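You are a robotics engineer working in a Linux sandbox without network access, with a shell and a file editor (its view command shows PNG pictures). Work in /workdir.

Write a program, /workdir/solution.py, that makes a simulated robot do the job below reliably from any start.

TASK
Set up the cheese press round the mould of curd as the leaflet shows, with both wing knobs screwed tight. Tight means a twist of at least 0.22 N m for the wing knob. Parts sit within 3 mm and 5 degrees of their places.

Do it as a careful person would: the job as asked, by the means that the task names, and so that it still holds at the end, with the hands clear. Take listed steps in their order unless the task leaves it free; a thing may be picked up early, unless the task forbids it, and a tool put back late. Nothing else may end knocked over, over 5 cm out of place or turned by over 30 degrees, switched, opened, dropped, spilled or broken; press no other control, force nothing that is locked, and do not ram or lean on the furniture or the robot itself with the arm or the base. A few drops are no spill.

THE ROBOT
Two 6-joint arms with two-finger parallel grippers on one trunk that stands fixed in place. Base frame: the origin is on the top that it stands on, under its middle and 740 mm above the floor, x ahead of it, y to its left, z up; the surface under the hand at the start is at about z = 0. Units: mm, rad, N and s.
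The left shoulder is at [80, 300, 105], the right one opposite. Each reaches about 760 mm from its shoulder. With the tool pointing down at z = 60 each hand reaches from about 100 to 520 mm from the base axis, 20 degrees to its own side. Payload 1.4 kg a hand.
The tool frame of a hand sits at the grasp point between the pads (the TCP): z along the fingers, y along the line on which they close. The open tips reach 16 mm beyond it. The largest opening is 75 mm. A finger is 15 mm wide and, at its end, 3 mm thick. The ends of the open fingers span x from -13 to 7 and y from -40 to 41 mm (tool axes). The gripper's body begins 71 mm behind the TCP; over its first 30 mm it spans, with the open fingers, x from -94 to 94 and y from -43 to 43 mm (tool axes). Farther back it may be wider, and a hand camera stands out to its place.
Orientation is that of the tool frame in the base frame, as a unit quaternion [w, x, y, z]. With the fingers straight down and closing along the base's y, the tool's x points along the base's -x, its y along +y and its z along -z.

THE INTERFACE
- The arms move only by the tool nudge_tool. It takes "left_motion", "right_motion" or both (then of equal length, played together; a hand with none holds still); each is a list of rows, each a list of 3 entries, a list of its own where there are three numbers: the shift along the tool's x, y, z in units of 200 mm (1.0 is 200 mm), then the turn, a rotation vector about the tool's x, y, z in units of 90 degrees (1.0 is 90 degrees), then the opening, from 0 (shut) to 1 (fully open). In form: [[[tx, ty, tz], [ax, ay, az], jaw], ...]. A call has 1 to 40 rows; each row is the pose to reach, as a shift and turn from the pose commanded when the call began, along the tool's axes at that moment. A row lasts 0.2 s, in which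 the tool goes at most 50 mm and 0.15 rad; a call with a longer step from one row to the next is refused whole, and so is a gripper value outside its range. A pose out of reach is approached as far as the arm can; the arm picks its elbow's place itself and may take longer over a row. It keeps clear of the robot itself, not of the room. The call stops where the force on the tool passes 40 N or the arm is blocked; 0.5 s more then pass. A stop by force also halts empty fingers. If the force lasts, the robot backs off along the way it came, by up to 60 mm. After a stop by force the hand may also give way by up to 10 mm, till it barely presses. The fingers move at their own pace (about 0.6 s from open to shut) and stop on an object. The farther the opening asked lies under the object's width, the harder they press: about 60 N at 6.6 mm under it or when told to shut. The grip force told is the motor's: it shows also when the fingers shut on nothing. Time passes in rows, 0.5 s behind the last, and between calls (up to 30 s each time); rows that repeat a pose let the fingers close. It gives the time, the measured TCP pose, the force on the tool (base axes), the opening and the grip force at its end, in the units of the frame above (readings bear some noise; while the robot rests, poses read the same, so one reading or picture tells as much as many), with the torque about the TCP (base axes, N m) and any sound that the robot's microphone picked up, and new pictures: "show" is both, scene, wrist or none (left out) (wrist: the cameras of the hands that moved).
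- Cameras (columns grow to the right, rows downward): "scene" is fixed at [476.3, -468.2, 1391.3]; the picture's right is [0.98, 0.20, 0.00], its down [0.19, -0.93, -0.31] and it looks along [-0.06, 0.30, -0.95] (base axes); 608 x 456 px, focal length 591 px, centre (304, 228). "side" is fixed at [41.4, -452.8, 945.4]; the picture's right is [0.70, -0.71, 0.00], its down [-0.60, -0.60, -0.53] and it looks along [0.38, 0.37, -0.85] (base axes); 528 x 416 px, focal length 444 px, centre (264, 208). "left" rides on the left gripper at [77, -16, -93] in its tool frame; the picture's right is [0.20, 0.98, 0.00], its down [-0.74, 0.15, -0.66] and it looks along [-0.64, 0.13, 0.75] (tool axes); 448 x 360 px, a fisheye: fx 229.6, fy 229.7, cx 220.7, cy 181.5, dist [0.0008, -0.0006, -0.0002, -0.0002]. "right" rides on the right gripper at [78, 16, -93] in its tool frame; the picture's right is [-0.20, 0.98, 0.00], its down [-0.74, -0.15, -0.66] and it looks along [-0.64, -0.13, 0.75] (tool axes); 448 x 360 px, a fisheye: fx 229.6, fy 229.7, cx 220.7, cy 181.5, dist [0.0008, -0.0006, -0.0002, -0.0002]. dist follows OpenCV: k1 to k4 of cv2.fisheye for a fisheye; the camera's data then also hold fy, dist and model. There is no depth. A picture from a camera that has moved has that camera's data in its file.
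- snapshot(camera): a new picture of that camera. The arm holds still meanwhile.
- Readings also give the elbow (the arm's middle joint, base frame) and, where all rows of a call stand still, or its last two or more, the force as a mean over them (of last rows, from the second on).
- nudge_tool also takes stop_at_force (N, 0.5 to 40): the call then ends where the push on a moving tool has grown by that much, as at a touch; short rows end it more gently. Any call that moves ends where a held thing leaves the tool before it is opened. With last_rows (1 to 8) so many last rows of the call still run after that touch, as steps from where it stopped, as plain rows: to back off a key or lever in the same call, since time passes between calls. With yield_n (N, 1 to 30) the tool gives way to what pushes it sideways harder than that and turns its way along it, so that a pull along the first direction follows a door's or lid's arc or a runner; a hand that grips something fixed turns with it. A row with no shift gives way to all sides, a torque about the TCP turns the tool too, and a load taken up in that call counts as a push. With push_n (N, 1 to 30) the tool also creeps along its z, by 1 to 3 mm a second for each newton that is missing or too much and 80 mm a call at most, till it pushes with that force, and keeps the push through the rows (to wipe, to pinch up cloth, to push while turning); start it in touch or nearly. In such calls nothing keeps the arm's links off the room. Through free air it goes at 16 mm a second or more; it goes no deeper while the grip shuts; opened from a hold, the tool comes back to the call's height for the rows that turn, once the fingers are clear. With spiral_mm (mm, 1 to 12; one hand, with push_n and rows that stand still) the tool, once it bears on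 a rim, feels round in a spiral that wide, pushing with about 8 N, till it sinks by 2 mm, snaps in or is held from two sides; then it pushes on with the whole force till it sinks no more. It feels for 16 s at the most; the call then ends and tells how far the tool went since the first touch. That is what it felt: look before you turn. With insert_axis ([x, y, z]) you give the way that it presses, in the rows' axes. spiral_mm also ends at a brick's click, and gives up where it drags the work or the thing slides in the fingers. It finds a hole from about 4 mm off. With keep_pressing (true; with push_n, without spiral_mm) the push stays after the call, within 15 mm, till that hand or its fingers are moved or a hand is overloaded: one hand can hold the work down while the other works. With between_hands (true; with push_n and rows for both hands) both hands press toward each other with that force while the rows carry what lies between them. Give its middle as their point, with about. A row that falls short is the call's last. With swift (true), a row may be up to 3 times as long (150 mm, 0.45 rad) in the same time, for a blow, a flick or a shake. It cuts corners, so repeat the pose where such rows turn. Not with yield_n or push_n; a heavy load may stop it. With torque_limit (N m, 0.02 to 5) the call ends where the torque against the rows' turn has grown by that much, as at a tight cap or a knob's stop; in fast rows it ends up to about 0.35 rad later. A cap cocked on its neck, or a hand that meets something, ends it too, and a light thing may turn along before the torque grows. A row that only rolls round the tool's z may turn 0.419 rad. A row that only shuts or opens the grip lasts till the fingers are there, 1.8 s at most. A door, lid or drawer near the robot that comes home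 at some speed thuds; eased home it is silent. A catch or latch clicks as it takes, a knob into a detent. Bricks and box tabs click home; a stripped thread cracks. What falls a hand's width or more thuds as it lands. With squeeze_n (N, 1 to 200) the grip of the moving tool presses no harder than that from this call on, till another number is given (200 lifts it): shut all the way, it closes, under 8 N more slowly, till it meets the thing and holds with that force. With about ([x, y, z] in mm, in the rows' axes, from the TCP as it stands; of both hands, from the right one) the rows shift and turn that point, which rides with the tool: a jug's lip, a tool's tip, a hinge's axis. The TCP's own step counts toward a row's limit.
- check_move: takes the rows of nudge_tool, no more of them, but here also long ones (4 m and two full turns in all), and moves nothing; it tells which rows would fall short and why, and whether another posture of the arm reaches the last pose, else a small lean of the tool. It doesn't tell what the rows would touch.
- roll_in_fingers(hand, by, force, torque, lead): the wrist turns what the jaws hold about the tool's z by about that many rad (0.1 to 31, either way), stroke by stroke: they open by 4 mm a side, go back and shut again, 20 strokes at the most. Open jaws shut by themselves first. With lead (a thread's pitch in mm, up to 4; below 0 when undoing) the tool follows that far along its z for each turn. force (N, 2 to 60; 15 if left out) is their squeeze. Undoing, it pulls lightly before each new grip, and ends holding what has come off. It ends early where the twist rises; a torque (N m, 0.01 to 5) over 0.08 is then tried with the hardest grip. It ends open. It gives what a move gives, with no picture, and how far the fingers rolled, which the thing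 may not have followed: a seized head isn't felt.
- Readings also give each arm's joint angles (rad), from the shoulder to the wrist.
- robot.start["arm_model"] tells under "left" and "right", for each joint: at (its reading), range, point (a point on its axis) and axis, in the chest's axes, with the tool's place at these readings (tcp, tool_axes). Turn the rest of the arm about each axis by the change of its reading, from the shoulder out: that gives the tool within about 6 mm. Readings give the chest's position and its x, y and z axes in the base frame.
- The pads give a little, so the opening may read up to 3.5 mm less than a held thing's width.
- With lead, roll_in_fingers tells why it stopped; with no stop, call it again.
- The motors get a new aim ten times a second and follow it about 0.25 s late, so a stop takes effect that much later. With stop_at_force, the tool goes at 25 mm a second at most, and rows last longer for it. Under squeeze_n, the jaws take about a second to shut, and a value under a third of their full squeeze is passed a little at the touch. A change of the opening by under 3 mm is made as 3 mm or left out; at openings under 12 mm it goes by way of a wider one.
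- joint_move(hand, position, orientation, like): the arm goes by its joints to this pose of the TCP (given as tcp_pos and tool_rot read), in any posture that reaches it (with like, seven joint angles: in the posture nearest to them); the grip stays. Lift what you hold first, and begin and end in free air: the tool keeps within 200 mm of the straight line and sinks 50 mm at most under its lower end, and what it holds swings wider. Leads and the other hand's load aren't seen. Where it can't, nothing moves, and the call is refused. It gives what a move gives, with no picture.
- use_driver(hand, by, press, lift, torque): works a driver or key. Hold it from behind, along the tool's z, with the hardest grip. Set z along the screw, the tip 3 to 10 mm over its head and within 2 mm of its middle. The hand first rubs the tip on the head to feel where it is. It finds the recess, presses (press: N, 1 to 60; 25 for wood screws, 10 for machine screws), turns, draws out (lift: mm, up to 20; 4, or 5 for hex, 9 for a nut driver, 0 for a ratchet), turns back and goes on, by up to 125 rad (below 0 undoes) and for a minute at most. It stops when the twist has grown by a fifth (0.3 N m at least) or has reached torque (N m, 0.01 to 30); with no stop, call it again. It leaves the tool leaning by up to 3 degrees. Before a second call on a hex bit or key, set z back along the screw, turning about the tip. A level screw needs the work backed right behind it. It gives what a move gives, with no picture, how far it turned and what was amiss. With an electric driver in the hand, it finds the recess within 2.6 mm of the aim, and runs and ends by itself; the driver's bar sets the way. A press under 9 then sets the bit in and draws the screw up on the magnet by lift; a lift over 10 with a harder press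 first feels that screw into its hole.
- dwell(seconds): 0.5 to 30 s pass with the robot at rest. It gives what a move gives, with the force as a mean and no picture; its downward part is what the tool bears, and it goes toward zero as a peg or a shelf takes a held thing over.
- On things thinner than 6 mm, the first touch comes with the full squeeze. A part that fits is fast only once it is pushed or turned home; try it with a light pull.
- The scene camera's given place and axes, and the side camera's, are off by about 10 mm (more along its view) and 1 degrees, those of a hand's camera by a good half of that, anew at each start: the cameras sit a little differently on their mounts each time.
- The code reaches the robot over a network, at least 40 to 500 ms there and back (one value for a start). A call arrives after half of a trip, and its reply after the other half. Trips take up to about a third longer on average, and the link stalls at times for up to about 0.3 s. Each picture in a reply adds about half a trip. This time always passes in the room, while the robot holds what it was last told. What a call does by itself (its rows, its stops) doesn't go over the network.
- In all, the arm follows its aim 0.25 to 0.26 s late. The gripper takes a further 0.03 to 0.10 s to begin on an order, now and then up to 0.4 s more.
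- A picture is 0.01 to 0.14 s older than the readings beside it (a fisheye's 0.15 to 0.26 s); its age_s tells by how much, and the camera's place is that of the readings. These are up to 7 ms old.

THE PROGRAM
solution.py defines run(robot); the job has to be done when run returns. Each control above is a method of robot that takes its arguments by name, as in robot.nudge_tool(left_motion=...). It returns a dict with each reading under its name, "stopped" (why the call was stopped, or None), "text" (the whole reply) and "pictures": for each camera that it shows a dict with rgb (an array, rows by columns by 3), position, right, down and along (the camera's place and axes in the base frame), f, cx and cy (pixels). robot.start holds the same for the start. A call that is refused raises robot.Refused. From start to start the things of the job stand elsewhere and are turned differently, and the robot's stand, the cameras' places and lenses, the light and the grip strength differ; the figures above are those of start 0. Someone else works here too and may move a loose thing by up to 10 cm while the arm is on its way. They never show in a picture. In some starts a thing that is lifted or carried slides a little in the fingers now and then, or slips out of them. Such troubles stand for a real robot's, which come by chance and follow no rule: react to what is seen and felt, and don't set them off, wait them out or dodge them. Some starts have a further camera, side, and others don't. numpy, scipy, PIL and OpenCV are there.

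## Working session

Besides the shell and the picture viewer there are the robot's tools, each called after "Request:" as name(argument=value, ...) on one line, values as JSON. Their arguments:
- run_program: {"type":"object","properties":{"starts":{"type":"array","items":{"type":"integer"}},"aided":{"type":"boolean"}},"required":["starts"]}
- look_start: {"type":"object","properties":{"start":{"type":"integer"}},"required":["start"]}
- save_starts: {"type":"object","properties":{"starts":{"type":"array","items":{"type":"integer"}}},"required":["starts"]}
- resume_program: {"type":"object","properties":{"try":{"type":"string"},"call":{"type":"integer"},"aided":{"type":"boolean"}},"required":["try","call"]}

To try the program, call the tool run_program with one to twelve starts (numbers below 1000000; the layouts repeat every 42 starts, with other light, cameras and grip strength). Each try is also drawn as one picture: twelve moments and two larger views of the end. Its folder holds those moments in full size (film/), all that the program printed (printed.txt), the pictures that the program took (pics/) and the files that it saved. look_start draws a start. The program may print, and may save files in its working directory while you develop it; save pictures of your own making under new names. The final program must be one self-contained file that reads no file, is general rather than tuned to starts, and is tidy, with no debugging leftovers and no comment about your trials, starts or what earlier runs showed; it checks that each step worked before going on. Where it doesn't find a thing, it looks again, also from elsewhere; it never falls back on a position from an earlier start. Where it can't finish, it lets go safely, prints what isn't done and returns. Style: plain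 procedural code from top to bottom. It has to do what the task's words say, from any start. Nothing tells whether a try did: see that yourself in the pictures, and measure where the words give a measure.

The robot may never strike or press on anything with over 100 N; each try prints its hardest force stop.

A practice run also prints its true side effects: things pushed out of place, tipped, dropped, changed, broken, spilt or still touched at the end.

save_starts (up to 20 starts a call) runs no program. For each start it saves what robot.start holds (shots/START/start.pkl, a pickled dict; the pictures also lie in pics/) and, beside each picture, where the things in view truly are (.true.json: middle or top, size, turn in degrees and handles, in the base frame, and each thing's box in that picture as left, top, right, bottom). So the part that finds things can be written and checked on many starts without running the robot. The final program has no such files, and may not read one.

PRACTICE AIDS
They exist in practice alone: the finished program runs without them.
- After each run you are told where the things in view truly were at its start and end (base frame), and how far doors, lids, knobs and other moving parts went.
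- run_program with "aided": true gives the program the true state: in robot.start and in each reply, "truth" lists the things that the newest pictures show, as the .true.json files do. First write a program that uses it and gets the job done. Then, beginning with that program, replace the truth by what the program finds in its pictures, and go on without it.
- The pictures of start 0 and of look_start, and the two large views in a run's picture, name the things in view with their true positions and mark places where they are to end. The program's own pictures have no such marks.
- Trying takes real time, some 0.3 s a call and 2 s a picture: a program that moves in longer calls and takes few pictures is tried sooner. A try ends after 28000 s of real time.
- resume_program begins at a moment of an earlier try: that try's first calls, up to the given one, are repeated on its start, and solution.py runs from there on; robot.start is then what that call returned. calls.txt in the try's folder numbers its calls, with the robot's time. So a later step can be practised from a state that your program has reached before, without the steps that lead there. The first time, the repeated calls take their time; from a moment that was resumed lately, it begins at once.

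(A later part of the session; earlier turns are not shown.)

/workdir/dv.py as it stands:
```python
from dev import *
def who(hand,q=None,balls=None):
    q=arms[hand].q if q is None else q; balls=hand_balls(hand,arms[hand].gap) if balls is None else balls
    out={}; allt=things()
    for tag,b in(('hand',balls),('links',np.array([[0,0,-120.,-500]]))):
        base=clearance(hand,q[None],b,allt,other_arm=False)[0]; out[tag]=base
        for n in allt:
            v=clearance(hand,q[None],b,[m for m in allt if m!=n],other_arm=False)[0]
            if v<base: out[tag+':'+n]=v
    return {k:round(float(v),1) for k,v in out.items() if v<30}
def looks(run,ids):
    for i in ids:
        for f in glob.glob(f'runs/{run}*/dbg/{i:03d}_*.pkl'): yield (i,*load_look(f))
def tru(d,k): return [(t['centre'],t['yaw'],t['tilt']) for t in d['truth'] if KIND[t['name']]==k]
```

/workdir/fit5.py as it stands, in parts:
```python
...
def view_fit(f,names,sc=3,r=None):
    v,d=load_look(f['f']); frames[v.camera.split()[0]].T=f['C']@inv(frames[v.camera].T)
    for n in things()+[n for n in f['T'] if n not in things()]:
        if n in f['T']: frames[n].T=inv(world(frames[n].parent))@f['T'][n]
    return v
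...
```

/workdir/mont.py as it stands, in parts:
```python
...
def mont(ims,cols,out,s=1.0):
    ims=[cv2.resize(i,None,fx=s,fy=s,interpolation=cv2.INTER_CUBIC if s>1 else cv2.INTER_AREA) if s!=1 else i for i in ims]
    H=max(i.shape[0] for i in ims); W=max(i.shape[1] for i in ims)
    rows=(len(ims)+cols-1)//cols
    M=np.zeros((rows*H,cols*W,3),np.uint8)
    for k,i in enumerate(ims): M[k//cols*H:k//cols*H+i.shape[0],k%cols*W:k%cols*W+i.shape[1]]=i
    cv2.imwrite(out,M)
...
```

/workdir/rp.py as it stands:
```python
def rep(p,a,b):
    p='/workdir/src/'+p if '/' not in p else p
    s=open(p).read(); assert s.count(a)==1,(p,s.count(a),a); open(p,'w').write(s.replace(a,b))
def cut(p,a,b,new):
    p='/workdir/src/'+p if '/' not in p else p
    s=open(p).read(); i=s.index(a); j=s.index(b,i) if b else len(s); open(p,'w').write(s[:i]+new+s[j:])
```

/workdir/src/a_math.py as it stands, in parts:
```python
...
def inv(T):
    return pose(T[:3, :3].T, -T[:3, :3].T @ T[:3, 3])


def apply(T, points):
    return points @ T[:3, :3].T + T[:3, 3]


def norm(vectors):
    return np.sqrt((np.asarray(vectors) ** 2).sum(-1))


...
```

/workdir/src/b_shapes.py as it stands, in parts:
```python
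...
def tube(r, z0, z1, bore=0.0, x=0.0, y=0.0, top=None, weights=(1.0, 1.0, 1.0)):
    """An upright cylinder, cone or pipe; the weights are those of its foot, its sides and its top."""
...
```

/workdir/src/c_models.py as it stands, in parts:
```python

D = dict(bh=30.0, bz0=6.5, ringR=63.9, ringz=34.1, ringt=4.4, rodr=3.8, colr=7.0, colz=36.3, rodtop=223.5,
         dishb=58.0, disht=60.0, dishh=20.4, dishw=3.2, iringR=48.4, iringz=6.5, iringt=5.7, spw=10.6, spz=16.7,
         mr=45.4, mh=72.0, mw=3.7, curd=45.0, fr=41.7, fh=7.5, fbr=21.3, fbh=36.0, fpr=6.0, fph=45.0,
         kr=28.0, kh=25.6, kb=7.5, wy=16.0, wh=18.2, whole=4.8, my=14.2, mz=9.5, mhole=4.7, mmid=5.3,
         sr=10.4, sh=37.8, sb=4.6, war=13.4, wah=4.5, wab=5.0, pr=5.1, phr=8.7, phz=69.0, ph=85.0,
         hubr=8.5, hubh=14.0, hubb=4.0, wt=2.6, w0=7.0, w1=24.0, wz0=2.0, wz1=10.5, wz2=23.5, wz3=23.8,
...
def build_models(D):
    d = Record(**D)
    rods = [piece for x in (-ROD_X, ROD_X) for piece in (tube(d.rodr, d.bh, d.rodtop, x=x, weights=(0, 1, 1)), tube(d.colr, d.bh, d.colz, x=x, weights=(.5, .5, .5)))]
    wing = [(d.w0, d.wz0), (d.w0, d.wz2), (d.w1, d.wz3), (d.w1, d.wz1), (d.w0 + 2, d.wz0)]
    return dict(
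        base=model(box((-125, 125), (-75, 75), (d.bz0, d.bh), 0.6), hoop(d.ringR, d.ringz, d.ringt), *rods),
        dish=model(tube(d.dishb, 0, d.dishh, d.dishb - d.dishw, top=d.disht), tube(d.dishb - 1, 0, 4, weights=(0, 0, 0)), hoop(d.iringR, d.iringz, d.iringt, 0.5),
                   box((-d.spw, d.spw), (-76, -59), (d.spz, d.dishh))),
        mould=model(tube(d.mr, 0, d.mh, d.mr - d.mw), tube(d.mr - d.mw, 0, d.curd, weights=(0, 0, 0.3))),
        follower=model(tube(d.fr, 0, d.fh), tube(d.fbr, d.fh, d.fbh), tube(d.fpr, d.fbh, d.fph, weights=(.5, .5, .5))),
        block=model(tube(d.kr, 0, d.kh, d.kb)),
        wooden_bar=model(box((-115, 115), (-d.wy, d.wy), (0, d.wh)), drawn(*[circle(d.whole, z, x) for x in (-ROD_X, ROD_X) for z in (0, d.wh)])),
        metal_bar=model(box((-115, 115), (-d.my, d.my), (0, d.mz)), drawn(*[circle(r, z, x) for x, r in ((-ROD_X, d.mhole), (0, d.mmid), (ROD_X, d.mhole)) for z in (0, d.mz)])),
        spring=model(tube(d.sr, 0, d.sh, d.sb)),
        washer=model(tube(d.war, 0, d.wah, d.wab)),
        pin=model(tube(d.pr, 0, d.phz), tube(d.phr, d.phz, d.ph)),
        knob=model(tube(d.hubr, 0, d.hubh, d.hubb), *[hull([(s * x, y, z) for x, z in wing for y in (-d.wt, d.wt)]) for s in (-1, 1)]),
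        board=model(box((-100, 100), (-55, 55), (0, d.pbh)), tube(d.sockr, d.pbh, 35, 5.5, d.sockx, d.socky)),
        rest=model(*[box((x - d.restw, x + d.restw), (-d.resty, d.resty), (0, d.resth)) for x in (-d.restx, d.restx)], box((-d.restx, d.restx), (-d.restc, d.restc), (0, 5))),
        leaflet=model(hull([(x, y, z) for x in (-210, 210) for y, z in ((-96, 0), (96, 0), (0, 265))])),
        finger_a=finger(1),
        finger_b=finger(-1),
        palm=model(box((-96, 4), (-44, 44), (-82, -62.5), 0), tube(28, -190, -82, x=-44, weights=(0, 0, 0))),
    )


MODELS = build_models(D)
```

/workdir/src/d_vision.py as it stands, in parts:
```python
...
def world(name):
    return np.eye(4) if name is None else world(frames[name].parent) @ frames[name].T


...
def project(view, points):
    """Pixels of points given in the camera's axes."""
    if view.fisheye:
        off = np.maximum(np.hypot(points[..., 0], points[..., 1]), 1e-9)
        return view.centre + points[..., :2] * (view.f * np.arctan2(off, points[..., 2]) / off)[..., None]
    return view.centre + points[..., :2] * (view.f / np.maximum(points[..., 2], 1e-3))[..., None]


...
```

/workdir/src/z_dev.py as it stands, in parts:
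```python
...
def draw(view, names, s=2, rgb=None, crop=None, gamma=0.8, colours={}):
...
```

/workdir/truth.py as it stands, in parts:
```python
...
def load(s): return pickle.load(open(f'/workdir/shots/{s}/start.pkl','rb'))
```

```bash
cd /workdir && cat > t18.py <<'EOF'
from dv import *
ims=[]
for run,ids,name in (('038_start3',[91],'knob 1'),('041_start19',[114,115,125],'knob 2'),('038_start34',[110,111],'knob 1')):
  for i,v,d in looks(run,ids):
    c=project(v,apply(inv(world(v.camera))@world(name),MODELS['knob'].middle)); r=30*v.f/norm(world(name)[:3,3]-world(v.camera)[:3,3])*1.15
    for names in ([],[name]): ims.append(cv2.resize(draw(v,names,150/r,v.picture['rgb'],(c,r)),(300,300)))
mont(ims,4,'v/a.png')
EOF
python3 t18.py
```

```text
(no output)
```

View /workdir/v/a.png

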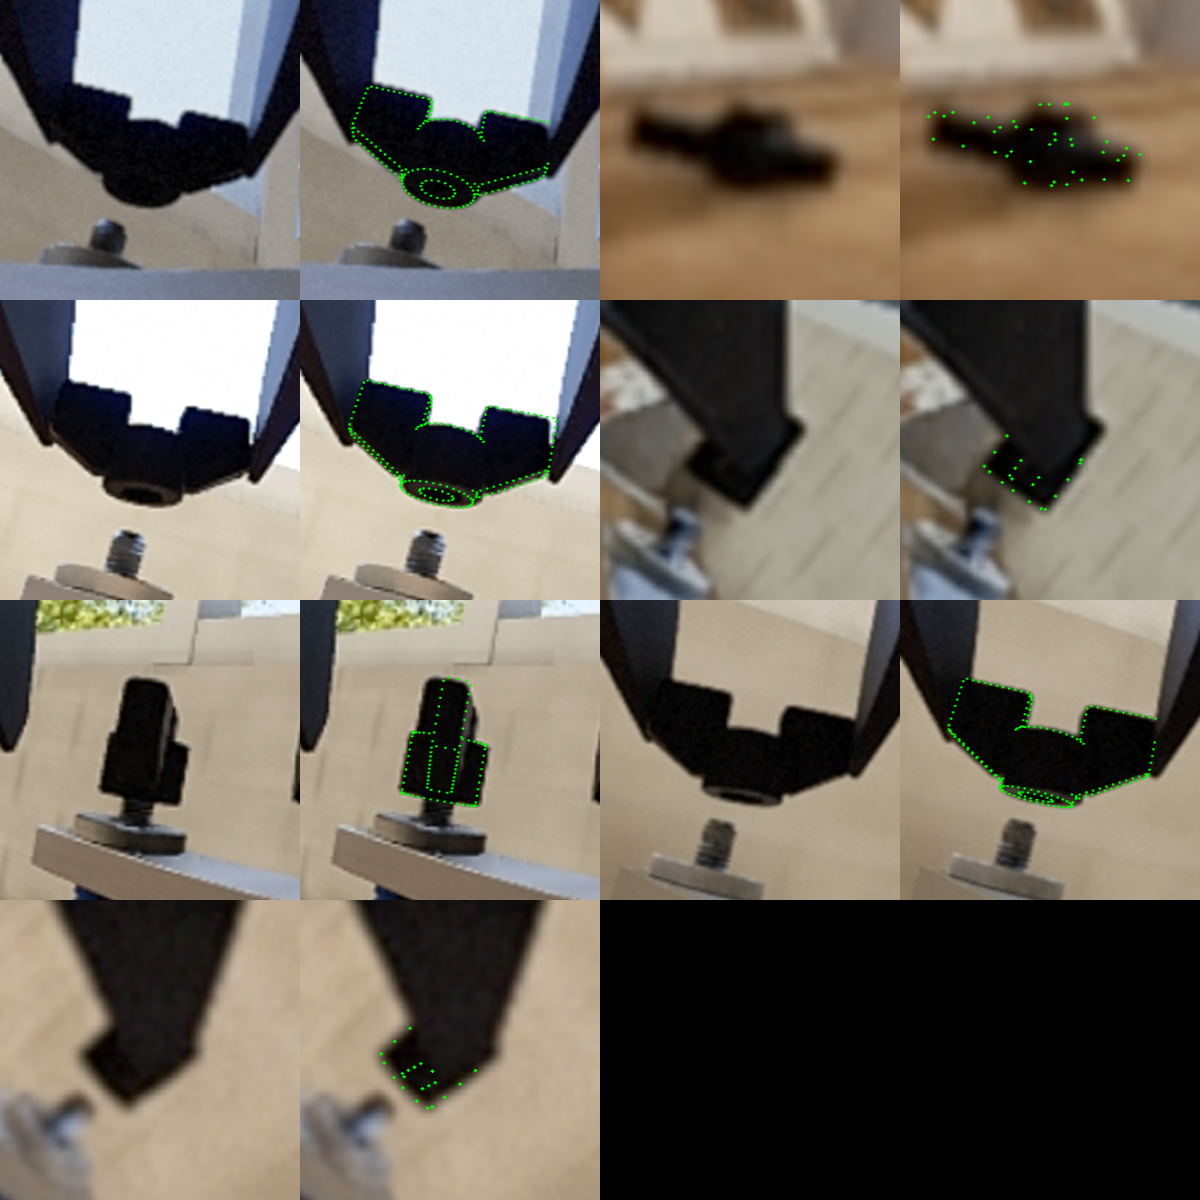

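```bash
cd /workdir && cat fit5.py setd.py; cat > t18.py <<'EOF'
from dv import *
ims=[]
for run,ids,name in (('041_start19',[120,121,122,123,124,126],'knob 2'),('038_start3',[97,98,99,100],'knob 1'),('039_start19',[107,109],'knob 2')):
  for i,v,d in looks(run,ids):
    c=project(v,apply(inv(world(v.camera))@world(name),MODELS['knob'].middle)); r=26*v.f/norm(world(name)[:3,3]-world(v.camera)[:3,3])*1.15
    ims.append(cv2.resize(draw(v,[],150/r,v.picture['rgb'],(c,r),gamma=0.4),(300,300)))
mont(ims,4,'v/a.png')
EOF
python3 t18.py
```

```text
from dev import *
from fit3 import epts,derivs
# GN fit of part dims from saved looks: per picture a free camera and thing poses with priors from the truth
def gather(pats,step=1):
    F=[]
    for f in sum([sorted(glob.glob(f'runs/{p}*/dbg/*_[lr]*.pkl')) for p in pats],[])[::step]:
        v,d=load_look(f); names=[n for n,a in d['found'].items() if a>0.3]; pri={}
        for n in names:
            k=frames[n].kind; T=world(n); c=apply(T,MODELS[k].middle)
            ts=[t for t in d['truth'] if KIND[t['name']]==k and norm(np.array(t['centre'])-c)<12]
            if ts and ts[0]['tilt']==0 and n in things() and T[2,2]>0.99:
                P=truth_pose(ts[0]); dy=wrap(heading(P[:3,0])-heading(T[:3,0]),np.pi); R=rz(heading(T[:3,0])+(0 if k in ROUND else dy))
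                pri[n]=(pose(R,P[:3,3]),np.array([.35,.35,.05 if P[2,3]==0 else .35,.002,.002,1e-4 if k in ROUND else .006]))
            else: pri[n]=(T,np.array([3,3,3,.05,.05,.05]))
        if len(names)>1: F.append(dict(f=f,C=world(v.camera),T={n:world(n) for n in names},pri=pri,run=f.split('/')[1],cam=v.camera))
    return F
def fit(F,keys,reaches,prior=3.0):
    nk=len(keys); N=nk+3; D0=dict(D); I=np.zeros(3)
    for reach in reaches:
        M,dv=derivs(D,keys); MODELS.update(M); H=np.zeros((N,N)); g=np.zeros(N); back=[]; tot=[]
        for f in F:
            v,d=load_look(f['f']); v.f*=1+I[0]*.01; v.centre=v.centre+I[1:]; C=f['C']; h=v.camera.split()[0]
            frames[h].T=C@inv(frames[v.camera].T)
            for n in things()+[n for n in f['T'] if n not in things()]:
                if n in f['T']: frames[n].T=inv(world(frames[n].parent))@f['T'][n]
            m=N+6+6*len(f['T']); Hp=np.zeros((m,m)); gp=np.zeros(m); Hp[N:N+6,N:N+6]+=np.diag([.01]*3+[100]*3)
            for i,(n,T) in enumerate(f['T'].items()):
                o=N+6+6*i; P0,sg=f['pri'][n]; e=inv(T)@P0; Hp[o:o+6,o:o+6]+=np.diag(1/sg**2); gp[o:o+6]+=np.r_[e[:3,3],rotvec(e[:3,:3])]/sg**2
                kind=frames[n].kind; A=inv(C)@T; eye=inv(A)[:3,3]; E=M[kind].edges
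                st=max(1,int(round(1.5/(EDGE_STEP*v.f/max(norm(M[kind].middle-eye),40))))); idx=np.arange(0,len(E),st)
                P=epts(E[idx],eye); keep=in_picture(v,project(v,apply(A,P)))
                if keep.sum()<6: continue
                keep[keep]=~hidden(C[:3,3],apply(T,P[keep])); idx=idx[keep]; P=P[keep]
                if len(idx)<6: continue
                loc=apply(A,P); px=project(v,loc); sl=np.stack([(project(v,loc+0.01*a)-px)/0.01 for a in np.eye(3)],-1)
                tg=np.einsum('nij,nj->ni',sl,E[idx,3:6]@A[:3,:3].T); nr=unit(tg)[:,::-1]*[1,-1]; ns=np.einsum('ni,nij->nj',nr,sl)
                off,fo=nearest_edges(v,px,nr,reach); w=E[idx,7]*fo/(1+(off/reach)**2)**2; w/=0.6**2*(1+w.sum()/100)
                J=np.zeros((len(idx),m)); J[:,N:N+3]=-ns; J[:,N+3:N+6]=-np.cross(loc,ns); no=ns@A[:3,:3]; J[:,o:o+3]=no; J[:,o+3:o+6]=np.cross(P,no)
                for j,E2,e in dv[kind]: J[:,j]=((epts(E2[idx],eye)-P)*no).sum(1)/e
                J[:,nk]=((px-v.centre)*nr).sum(1)*.01; J[:,nk+1:nk+3]=nr
                Hp+=(J.T*w)@J; gp+=(J.T*w)@off; tot.append((kind,np.average(fo*np.exp(-.5*(off/.9)**2),weights=E[idx,7])))
            Hi=np.linalg.inv(Hp[N:,N:]); H+=Hp[:N,:N]-Hp[:N,N:]@Hi@Hp[N:,:N]; g+=gp[:N]-Hp[:N,N:]@Hi@gp[N:]; back.append((Hi,Hp[N:,:N],gp[N:]))
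        H[:nk,:nk]+=np.eye(nk)/prior**2; g[:nk]-=np.array([D[k]-D0[k] for k in keys])/prior**2; H[nk:,nk:]+=np.eye(3); g[nk:]-=I
        Cv=np.linalg.inv(H); x=Cv@g
        for k,d in zip(keys,x): D[k]+=d
        I+=x[nk:]
        for f,(Hi,B,gp) in zip(F,back):
            d=(Hi@(gp-B@x)).reshape(-1,6); f['C']=f['C']@pose(rot(d[0,3:]),d[0,:3])
            for n,e in zip(f['T'],d[1:]): f['T'][n]=f['T'][n]@pose(rot(e[3:]),e[:3])
    MODELS.update(build_models(D))
    print(' '.join(f"{k}={D0[k]:.1f}>{D[k]:.2f}({np.sqrt(Cv[j,j]):.2f})" for j,k in enumerate(keys) if Cv[j,j]<4))
    print({k:round(np.mean([t[1] for t in tot if t[0]==k]),2) for k in sorted({t[0] for t in tot})},I)
def view_fit(f,names,sc=3,r=None):
    v,d=load_look(f['f']); frames[v.camera.split()[0]].T=f['C']@inv(frames[v.camera].T)
    for n in things()+[n for n in f['T'] if n not in things()]:
        if n in f['T']: frames[n].T=inv(world(frames[n].parent))@f['T'][n]
    return v
if __name__=='__main__':
    F=gather(sys.argv[1].split(','),int(sys.argv[2])); print(len(F))
    keys=sys.argv[3].split(',') if len(sys.argv)>3 else [k for k in D if k not in('bh',)]
    fit(F,keys,[2,2,1.5,1.5,1,1,.8,.8]); pickle.dump((F,D),open('fit5.pkl','wb'))
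import re,sys
def setd(new):
    p='/workdir/src/c_models.py'; s=open(p).read(); a=s.index('D = dict('); b=s.index('ROD_X =')
    blk=s[a:b]
    for k,v in new.items():
        blk,n=re.subn(rf'\b{k}=[-0-9.]+',f'{k}={round(float(v),1)}',blk); assert n==1,k
    open(p,'w').write(s[:a]+blk+s[b:])
if __name__=='__main__': setd({a.split('=')[0]:float(a.split('=')[1]) for a in sys.argv[1:]})Traceback (most recent call last):
  File "/workdir/t18.py", line 6, in <module>
    ims.append(cv2.resize(draw(v,[],150/r,v.picture['rgb'],(c,r),gamma=0.4),(300,300)))
               ~~~~~~~~~~^^^^^^^^^^^^^^^^^^^^^^^^^^^^^^^^^^^^^^^^^^^^^^^^^^^^^^^^^^^^^
cv2.error: OpenCV(4.12.0) /io/opencv/modules/imgproc/src/resize.cpp:4208: error: (-215:Assertion failed) !ssize.empty() in function 'resize'
```

View /workdir/v/a.png

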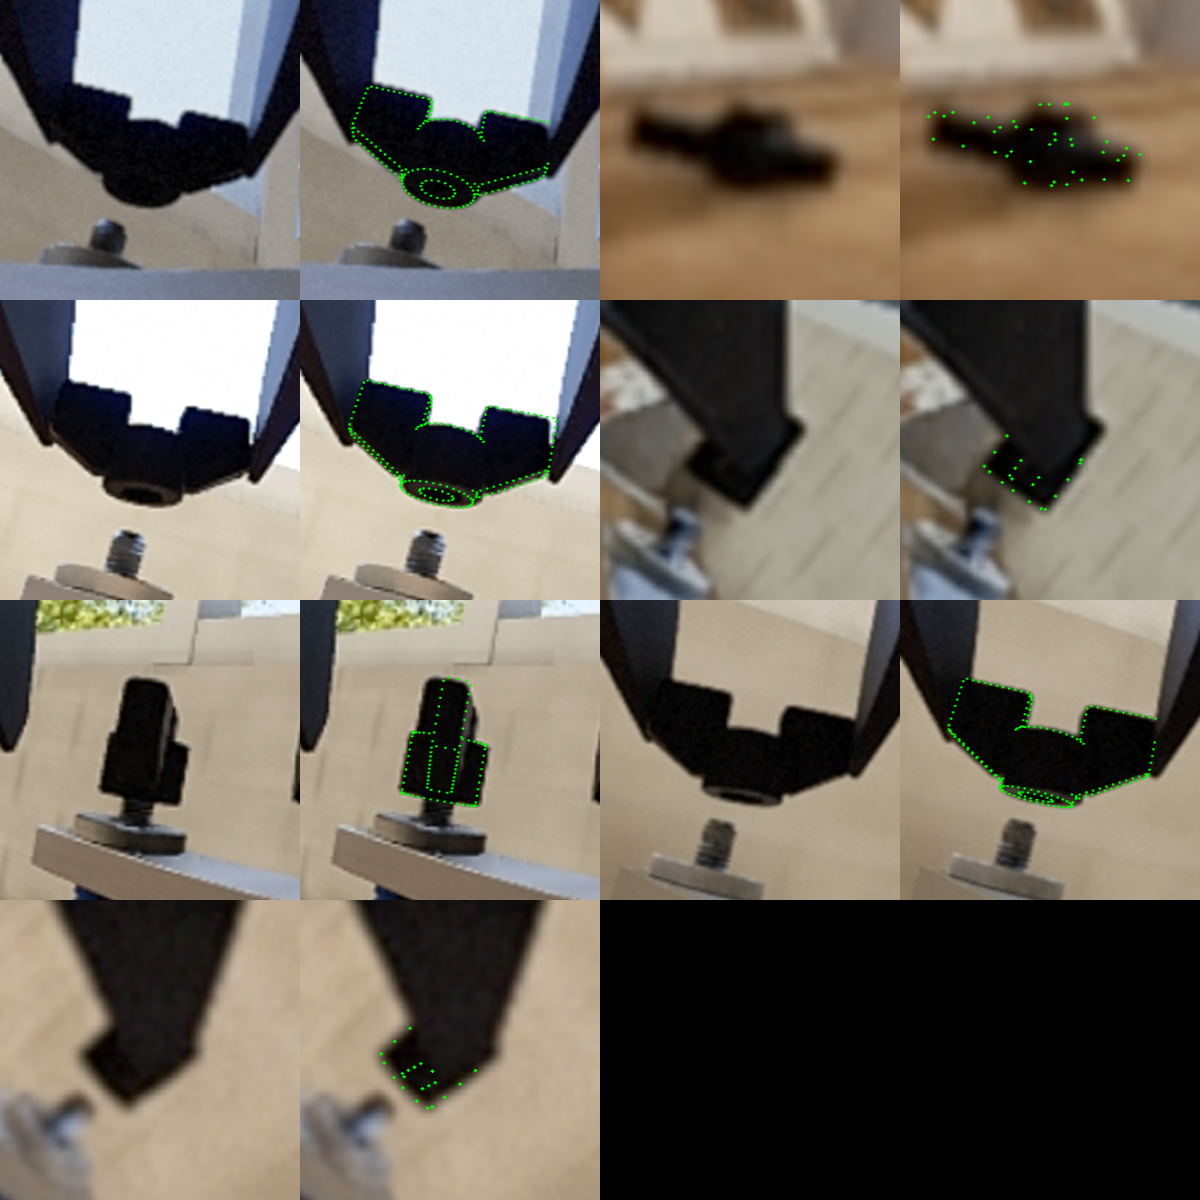

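```bash
cd /workdir && export OMP_NUM_THREADS=1; sed -i "s/if len(names)>1: F.append/if len(names)>1 and (not os.environ.get('ONLY') or any(os.environ['ONLY'] in n and norm(world(n)[:3,3]-world(v.camera)[:3,3])<200 for n in names)): F.append/" fit5.py; time ONLY=knob python3 fit5.py 039,041,038_start3,038_start19,037 2 hubr,hubh,hubb,wt,w0,w1,wz0,wz1,wz2,wz3,war,wah,wab,my,mz,rodr,rodtop
```

```text
76
hubr=8.5>9.21(0.02) hubh=14.0>13.40(0.03) hubb=4.0>5.40(0.10) wt=2.6>3.69(0.02) w0=7.0>6.38(0.02) w1=24.0>23.46(0.03) wz0=2.0>1.27(0.05) wz1=10.5>9.91(0.04) wz2=23.5>23.16(0.04) wz3=23.8>23.20(0.03) war=13.4>12.66(0.02) wah=4.5>4.74(0.02) wab=5.0>5.46(0.06) my=14.2>14.60(0.04) mz=9.5>9.42(0.02) rodr=3.8>3.80(0.02) rodtop=223.5>221.87(0.11)
{'base': np.float64(0.63), 'block': np.float64(0.77), 'board': np.float64(0.63), 'dish': np.float64(0.53), 'follower': np.float64(0.47), 'knob': np.float64(0.66), 'metal_bar': np.float64(0.73), 'mould': np.float64(0.78), 'pin': np.float64(0.56), 'rest': np.float64(0.69), 'spring': np.float64(0.76), 'washer': np.float64(0.6), 'wooden_bar': np.float64(0.86)} [ 0.39  1.44 -0.67]
real	0m42.559s
user	0m40.787s
sys	0m1.650s
```

```bash
cd /workdir && export OMP_NUM_THREADS=1; python3 setd.py hubr=9.2 hubh=13.4 hubb=4.6 wt=3.7 w0=6.4 w1=23.5 wz0=1.3 wz1=9.9 wz2=23.2 wz3=23.2 war=12.7 wah=4.7 wab=5.4 my=14.5 && python3 - <<'EOF'
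from rp import *
rep('c_models.py','tube(d.rodr, d.bh, d.rodtop, x=x, weights=(0, 1, 1)),','tube(d.rodr, d.bh, d.chz, x=x, weights=(0, 1, 0)), tube(d.rodr, d.chz, d.rodtop, x=x, top=d.chr, weights=(0, 1, 1)),')
rep('c_models.py','rodtop=223.5,','rodtop=223.5, chz=221.5, chr=2.6, w2=9.0,')
rep('c_models.py','(d.w0 + 2, d.wz0)]','(d.w2, d.wz0)]')
EOF
time ONLY=knob python3 fit5.py 039,041,038_start3,038_start19,037,036 2 hubr,hubh,hubb,wt,w0,w1,w2,wz0,wz1,wz2,wz3,war,wah,wab,my,mz,rodr,rodtop,chz,chr,sr,sh
cat > t18.py <<'EOF'
from fit5 import *
F,D2=pickle.load(open('fit5.pkl','rb')); D.update(D2); MODELS.update(build_models(D)); ims=[]
for f in F[::max(1,len(F)//9)]:
    v=view_fit(f,None); ks=sorted([n for n in f['T'] if 'knob' in n],key=lambda n:norm(world(n)[:3,3]-world(v.camera)[:3,3])); name=ks[0]
    c=project(v,apply(inv(world(v.camera))@world(name),np.array([0,0,6.]))); r=30*v.f/norm(world(name)[:3,3]-world(v.camera)[:3,3])*1.15
    try: ims.append(cv2.resize(draw(v,[n for n in f['T']],150/r,v.picture['rgb'],(c,r),gamma=0.5),(300,300)))
    except Exception: pass
mont(ims[:9],3,'v/a.png')
EOF
python3 t18.py
```

```text
83
hubr=9.2>9.23(0.02) hubh=13.4>13.40(0.03) hubb=4.6>6.99(0.10) wt=3.7>3.92(0.02) w0=6.4>6.42(0.02) w1=23.5>23.42(0.03) w2=9.0>6.63(0.17) wz0=1.3>0.26(0.10) wz1=9.9>9.96(0.04) wz2=23.2>23.12(0.03) wz3=23.2>23.19(0.03) war=12.7>12.65(0.02) wah=4.7>4.85(0.02) wab=5.4>5.48(0.06) my=14.5>14.60(0.04) mz=9.5>9.43(0.02) rodr=3.8>3.80(0.02) rodtop=223.5>221.79(0.11) chr=2.6>2.42(0.21) sr=10.4>10.49(0.01) sh=37.8>38.16(0.07)
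{'base': np.float64(0.63), 'block': np.float64(0.77), 'board': np.float64(0.63), 'dish': np.float64(0.53), 'follower': np.float64(0.47), 'knob': np.float64(0.66), 'metal_bar': np.float64(0.7), 'mould': np.float64(0.77), 'pin': np.float64(0.61), 'rest': np.float64(0.69), 'spring': np.float64(0.76), 'washer': np.float64(0.6), 'wooden_bar': np.float64(0.84)} [ 0.28  1.5  -0.65]
real	0m45.566s
user	0m43.812s
sys	0m1.720s
```

View /workdir/v/a.png

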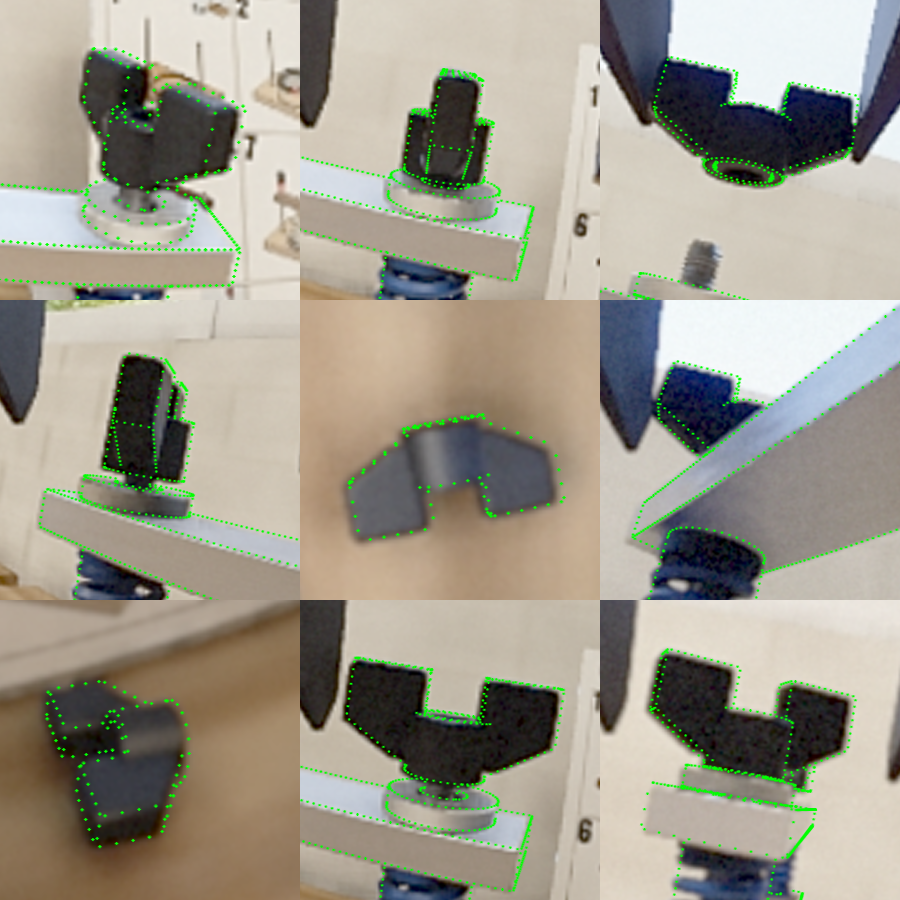

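```bash
cd /workdir && wc -l src/*.py
```

```text
   166 src/a_math.py
   100 src/b_shapes.py
    49 src/c_models.py
   308 src/d_vision.py
    68 src/dev0.py
    19 src/e1.py
    43 src/e2.py
    29 src/e3.py
    34 src/e4.py
    27 src/e5.py
    27 src/e6.py
    22 src/e7.py
    19 src/e8.py
    19 src/e9.py
   195 src/e_hand.py
   226 src/f_motion.py
    13 src/g_rest.py
   162 src/h_look.py
   157 src/i_grasp.py
   260 src/j_steps.py
    84 src/k.py
   285 src/k_knobs.py
     4 src/x_dev.py
    65 src/y_run.py
   136 src/z_dev.py
  2517 total
```

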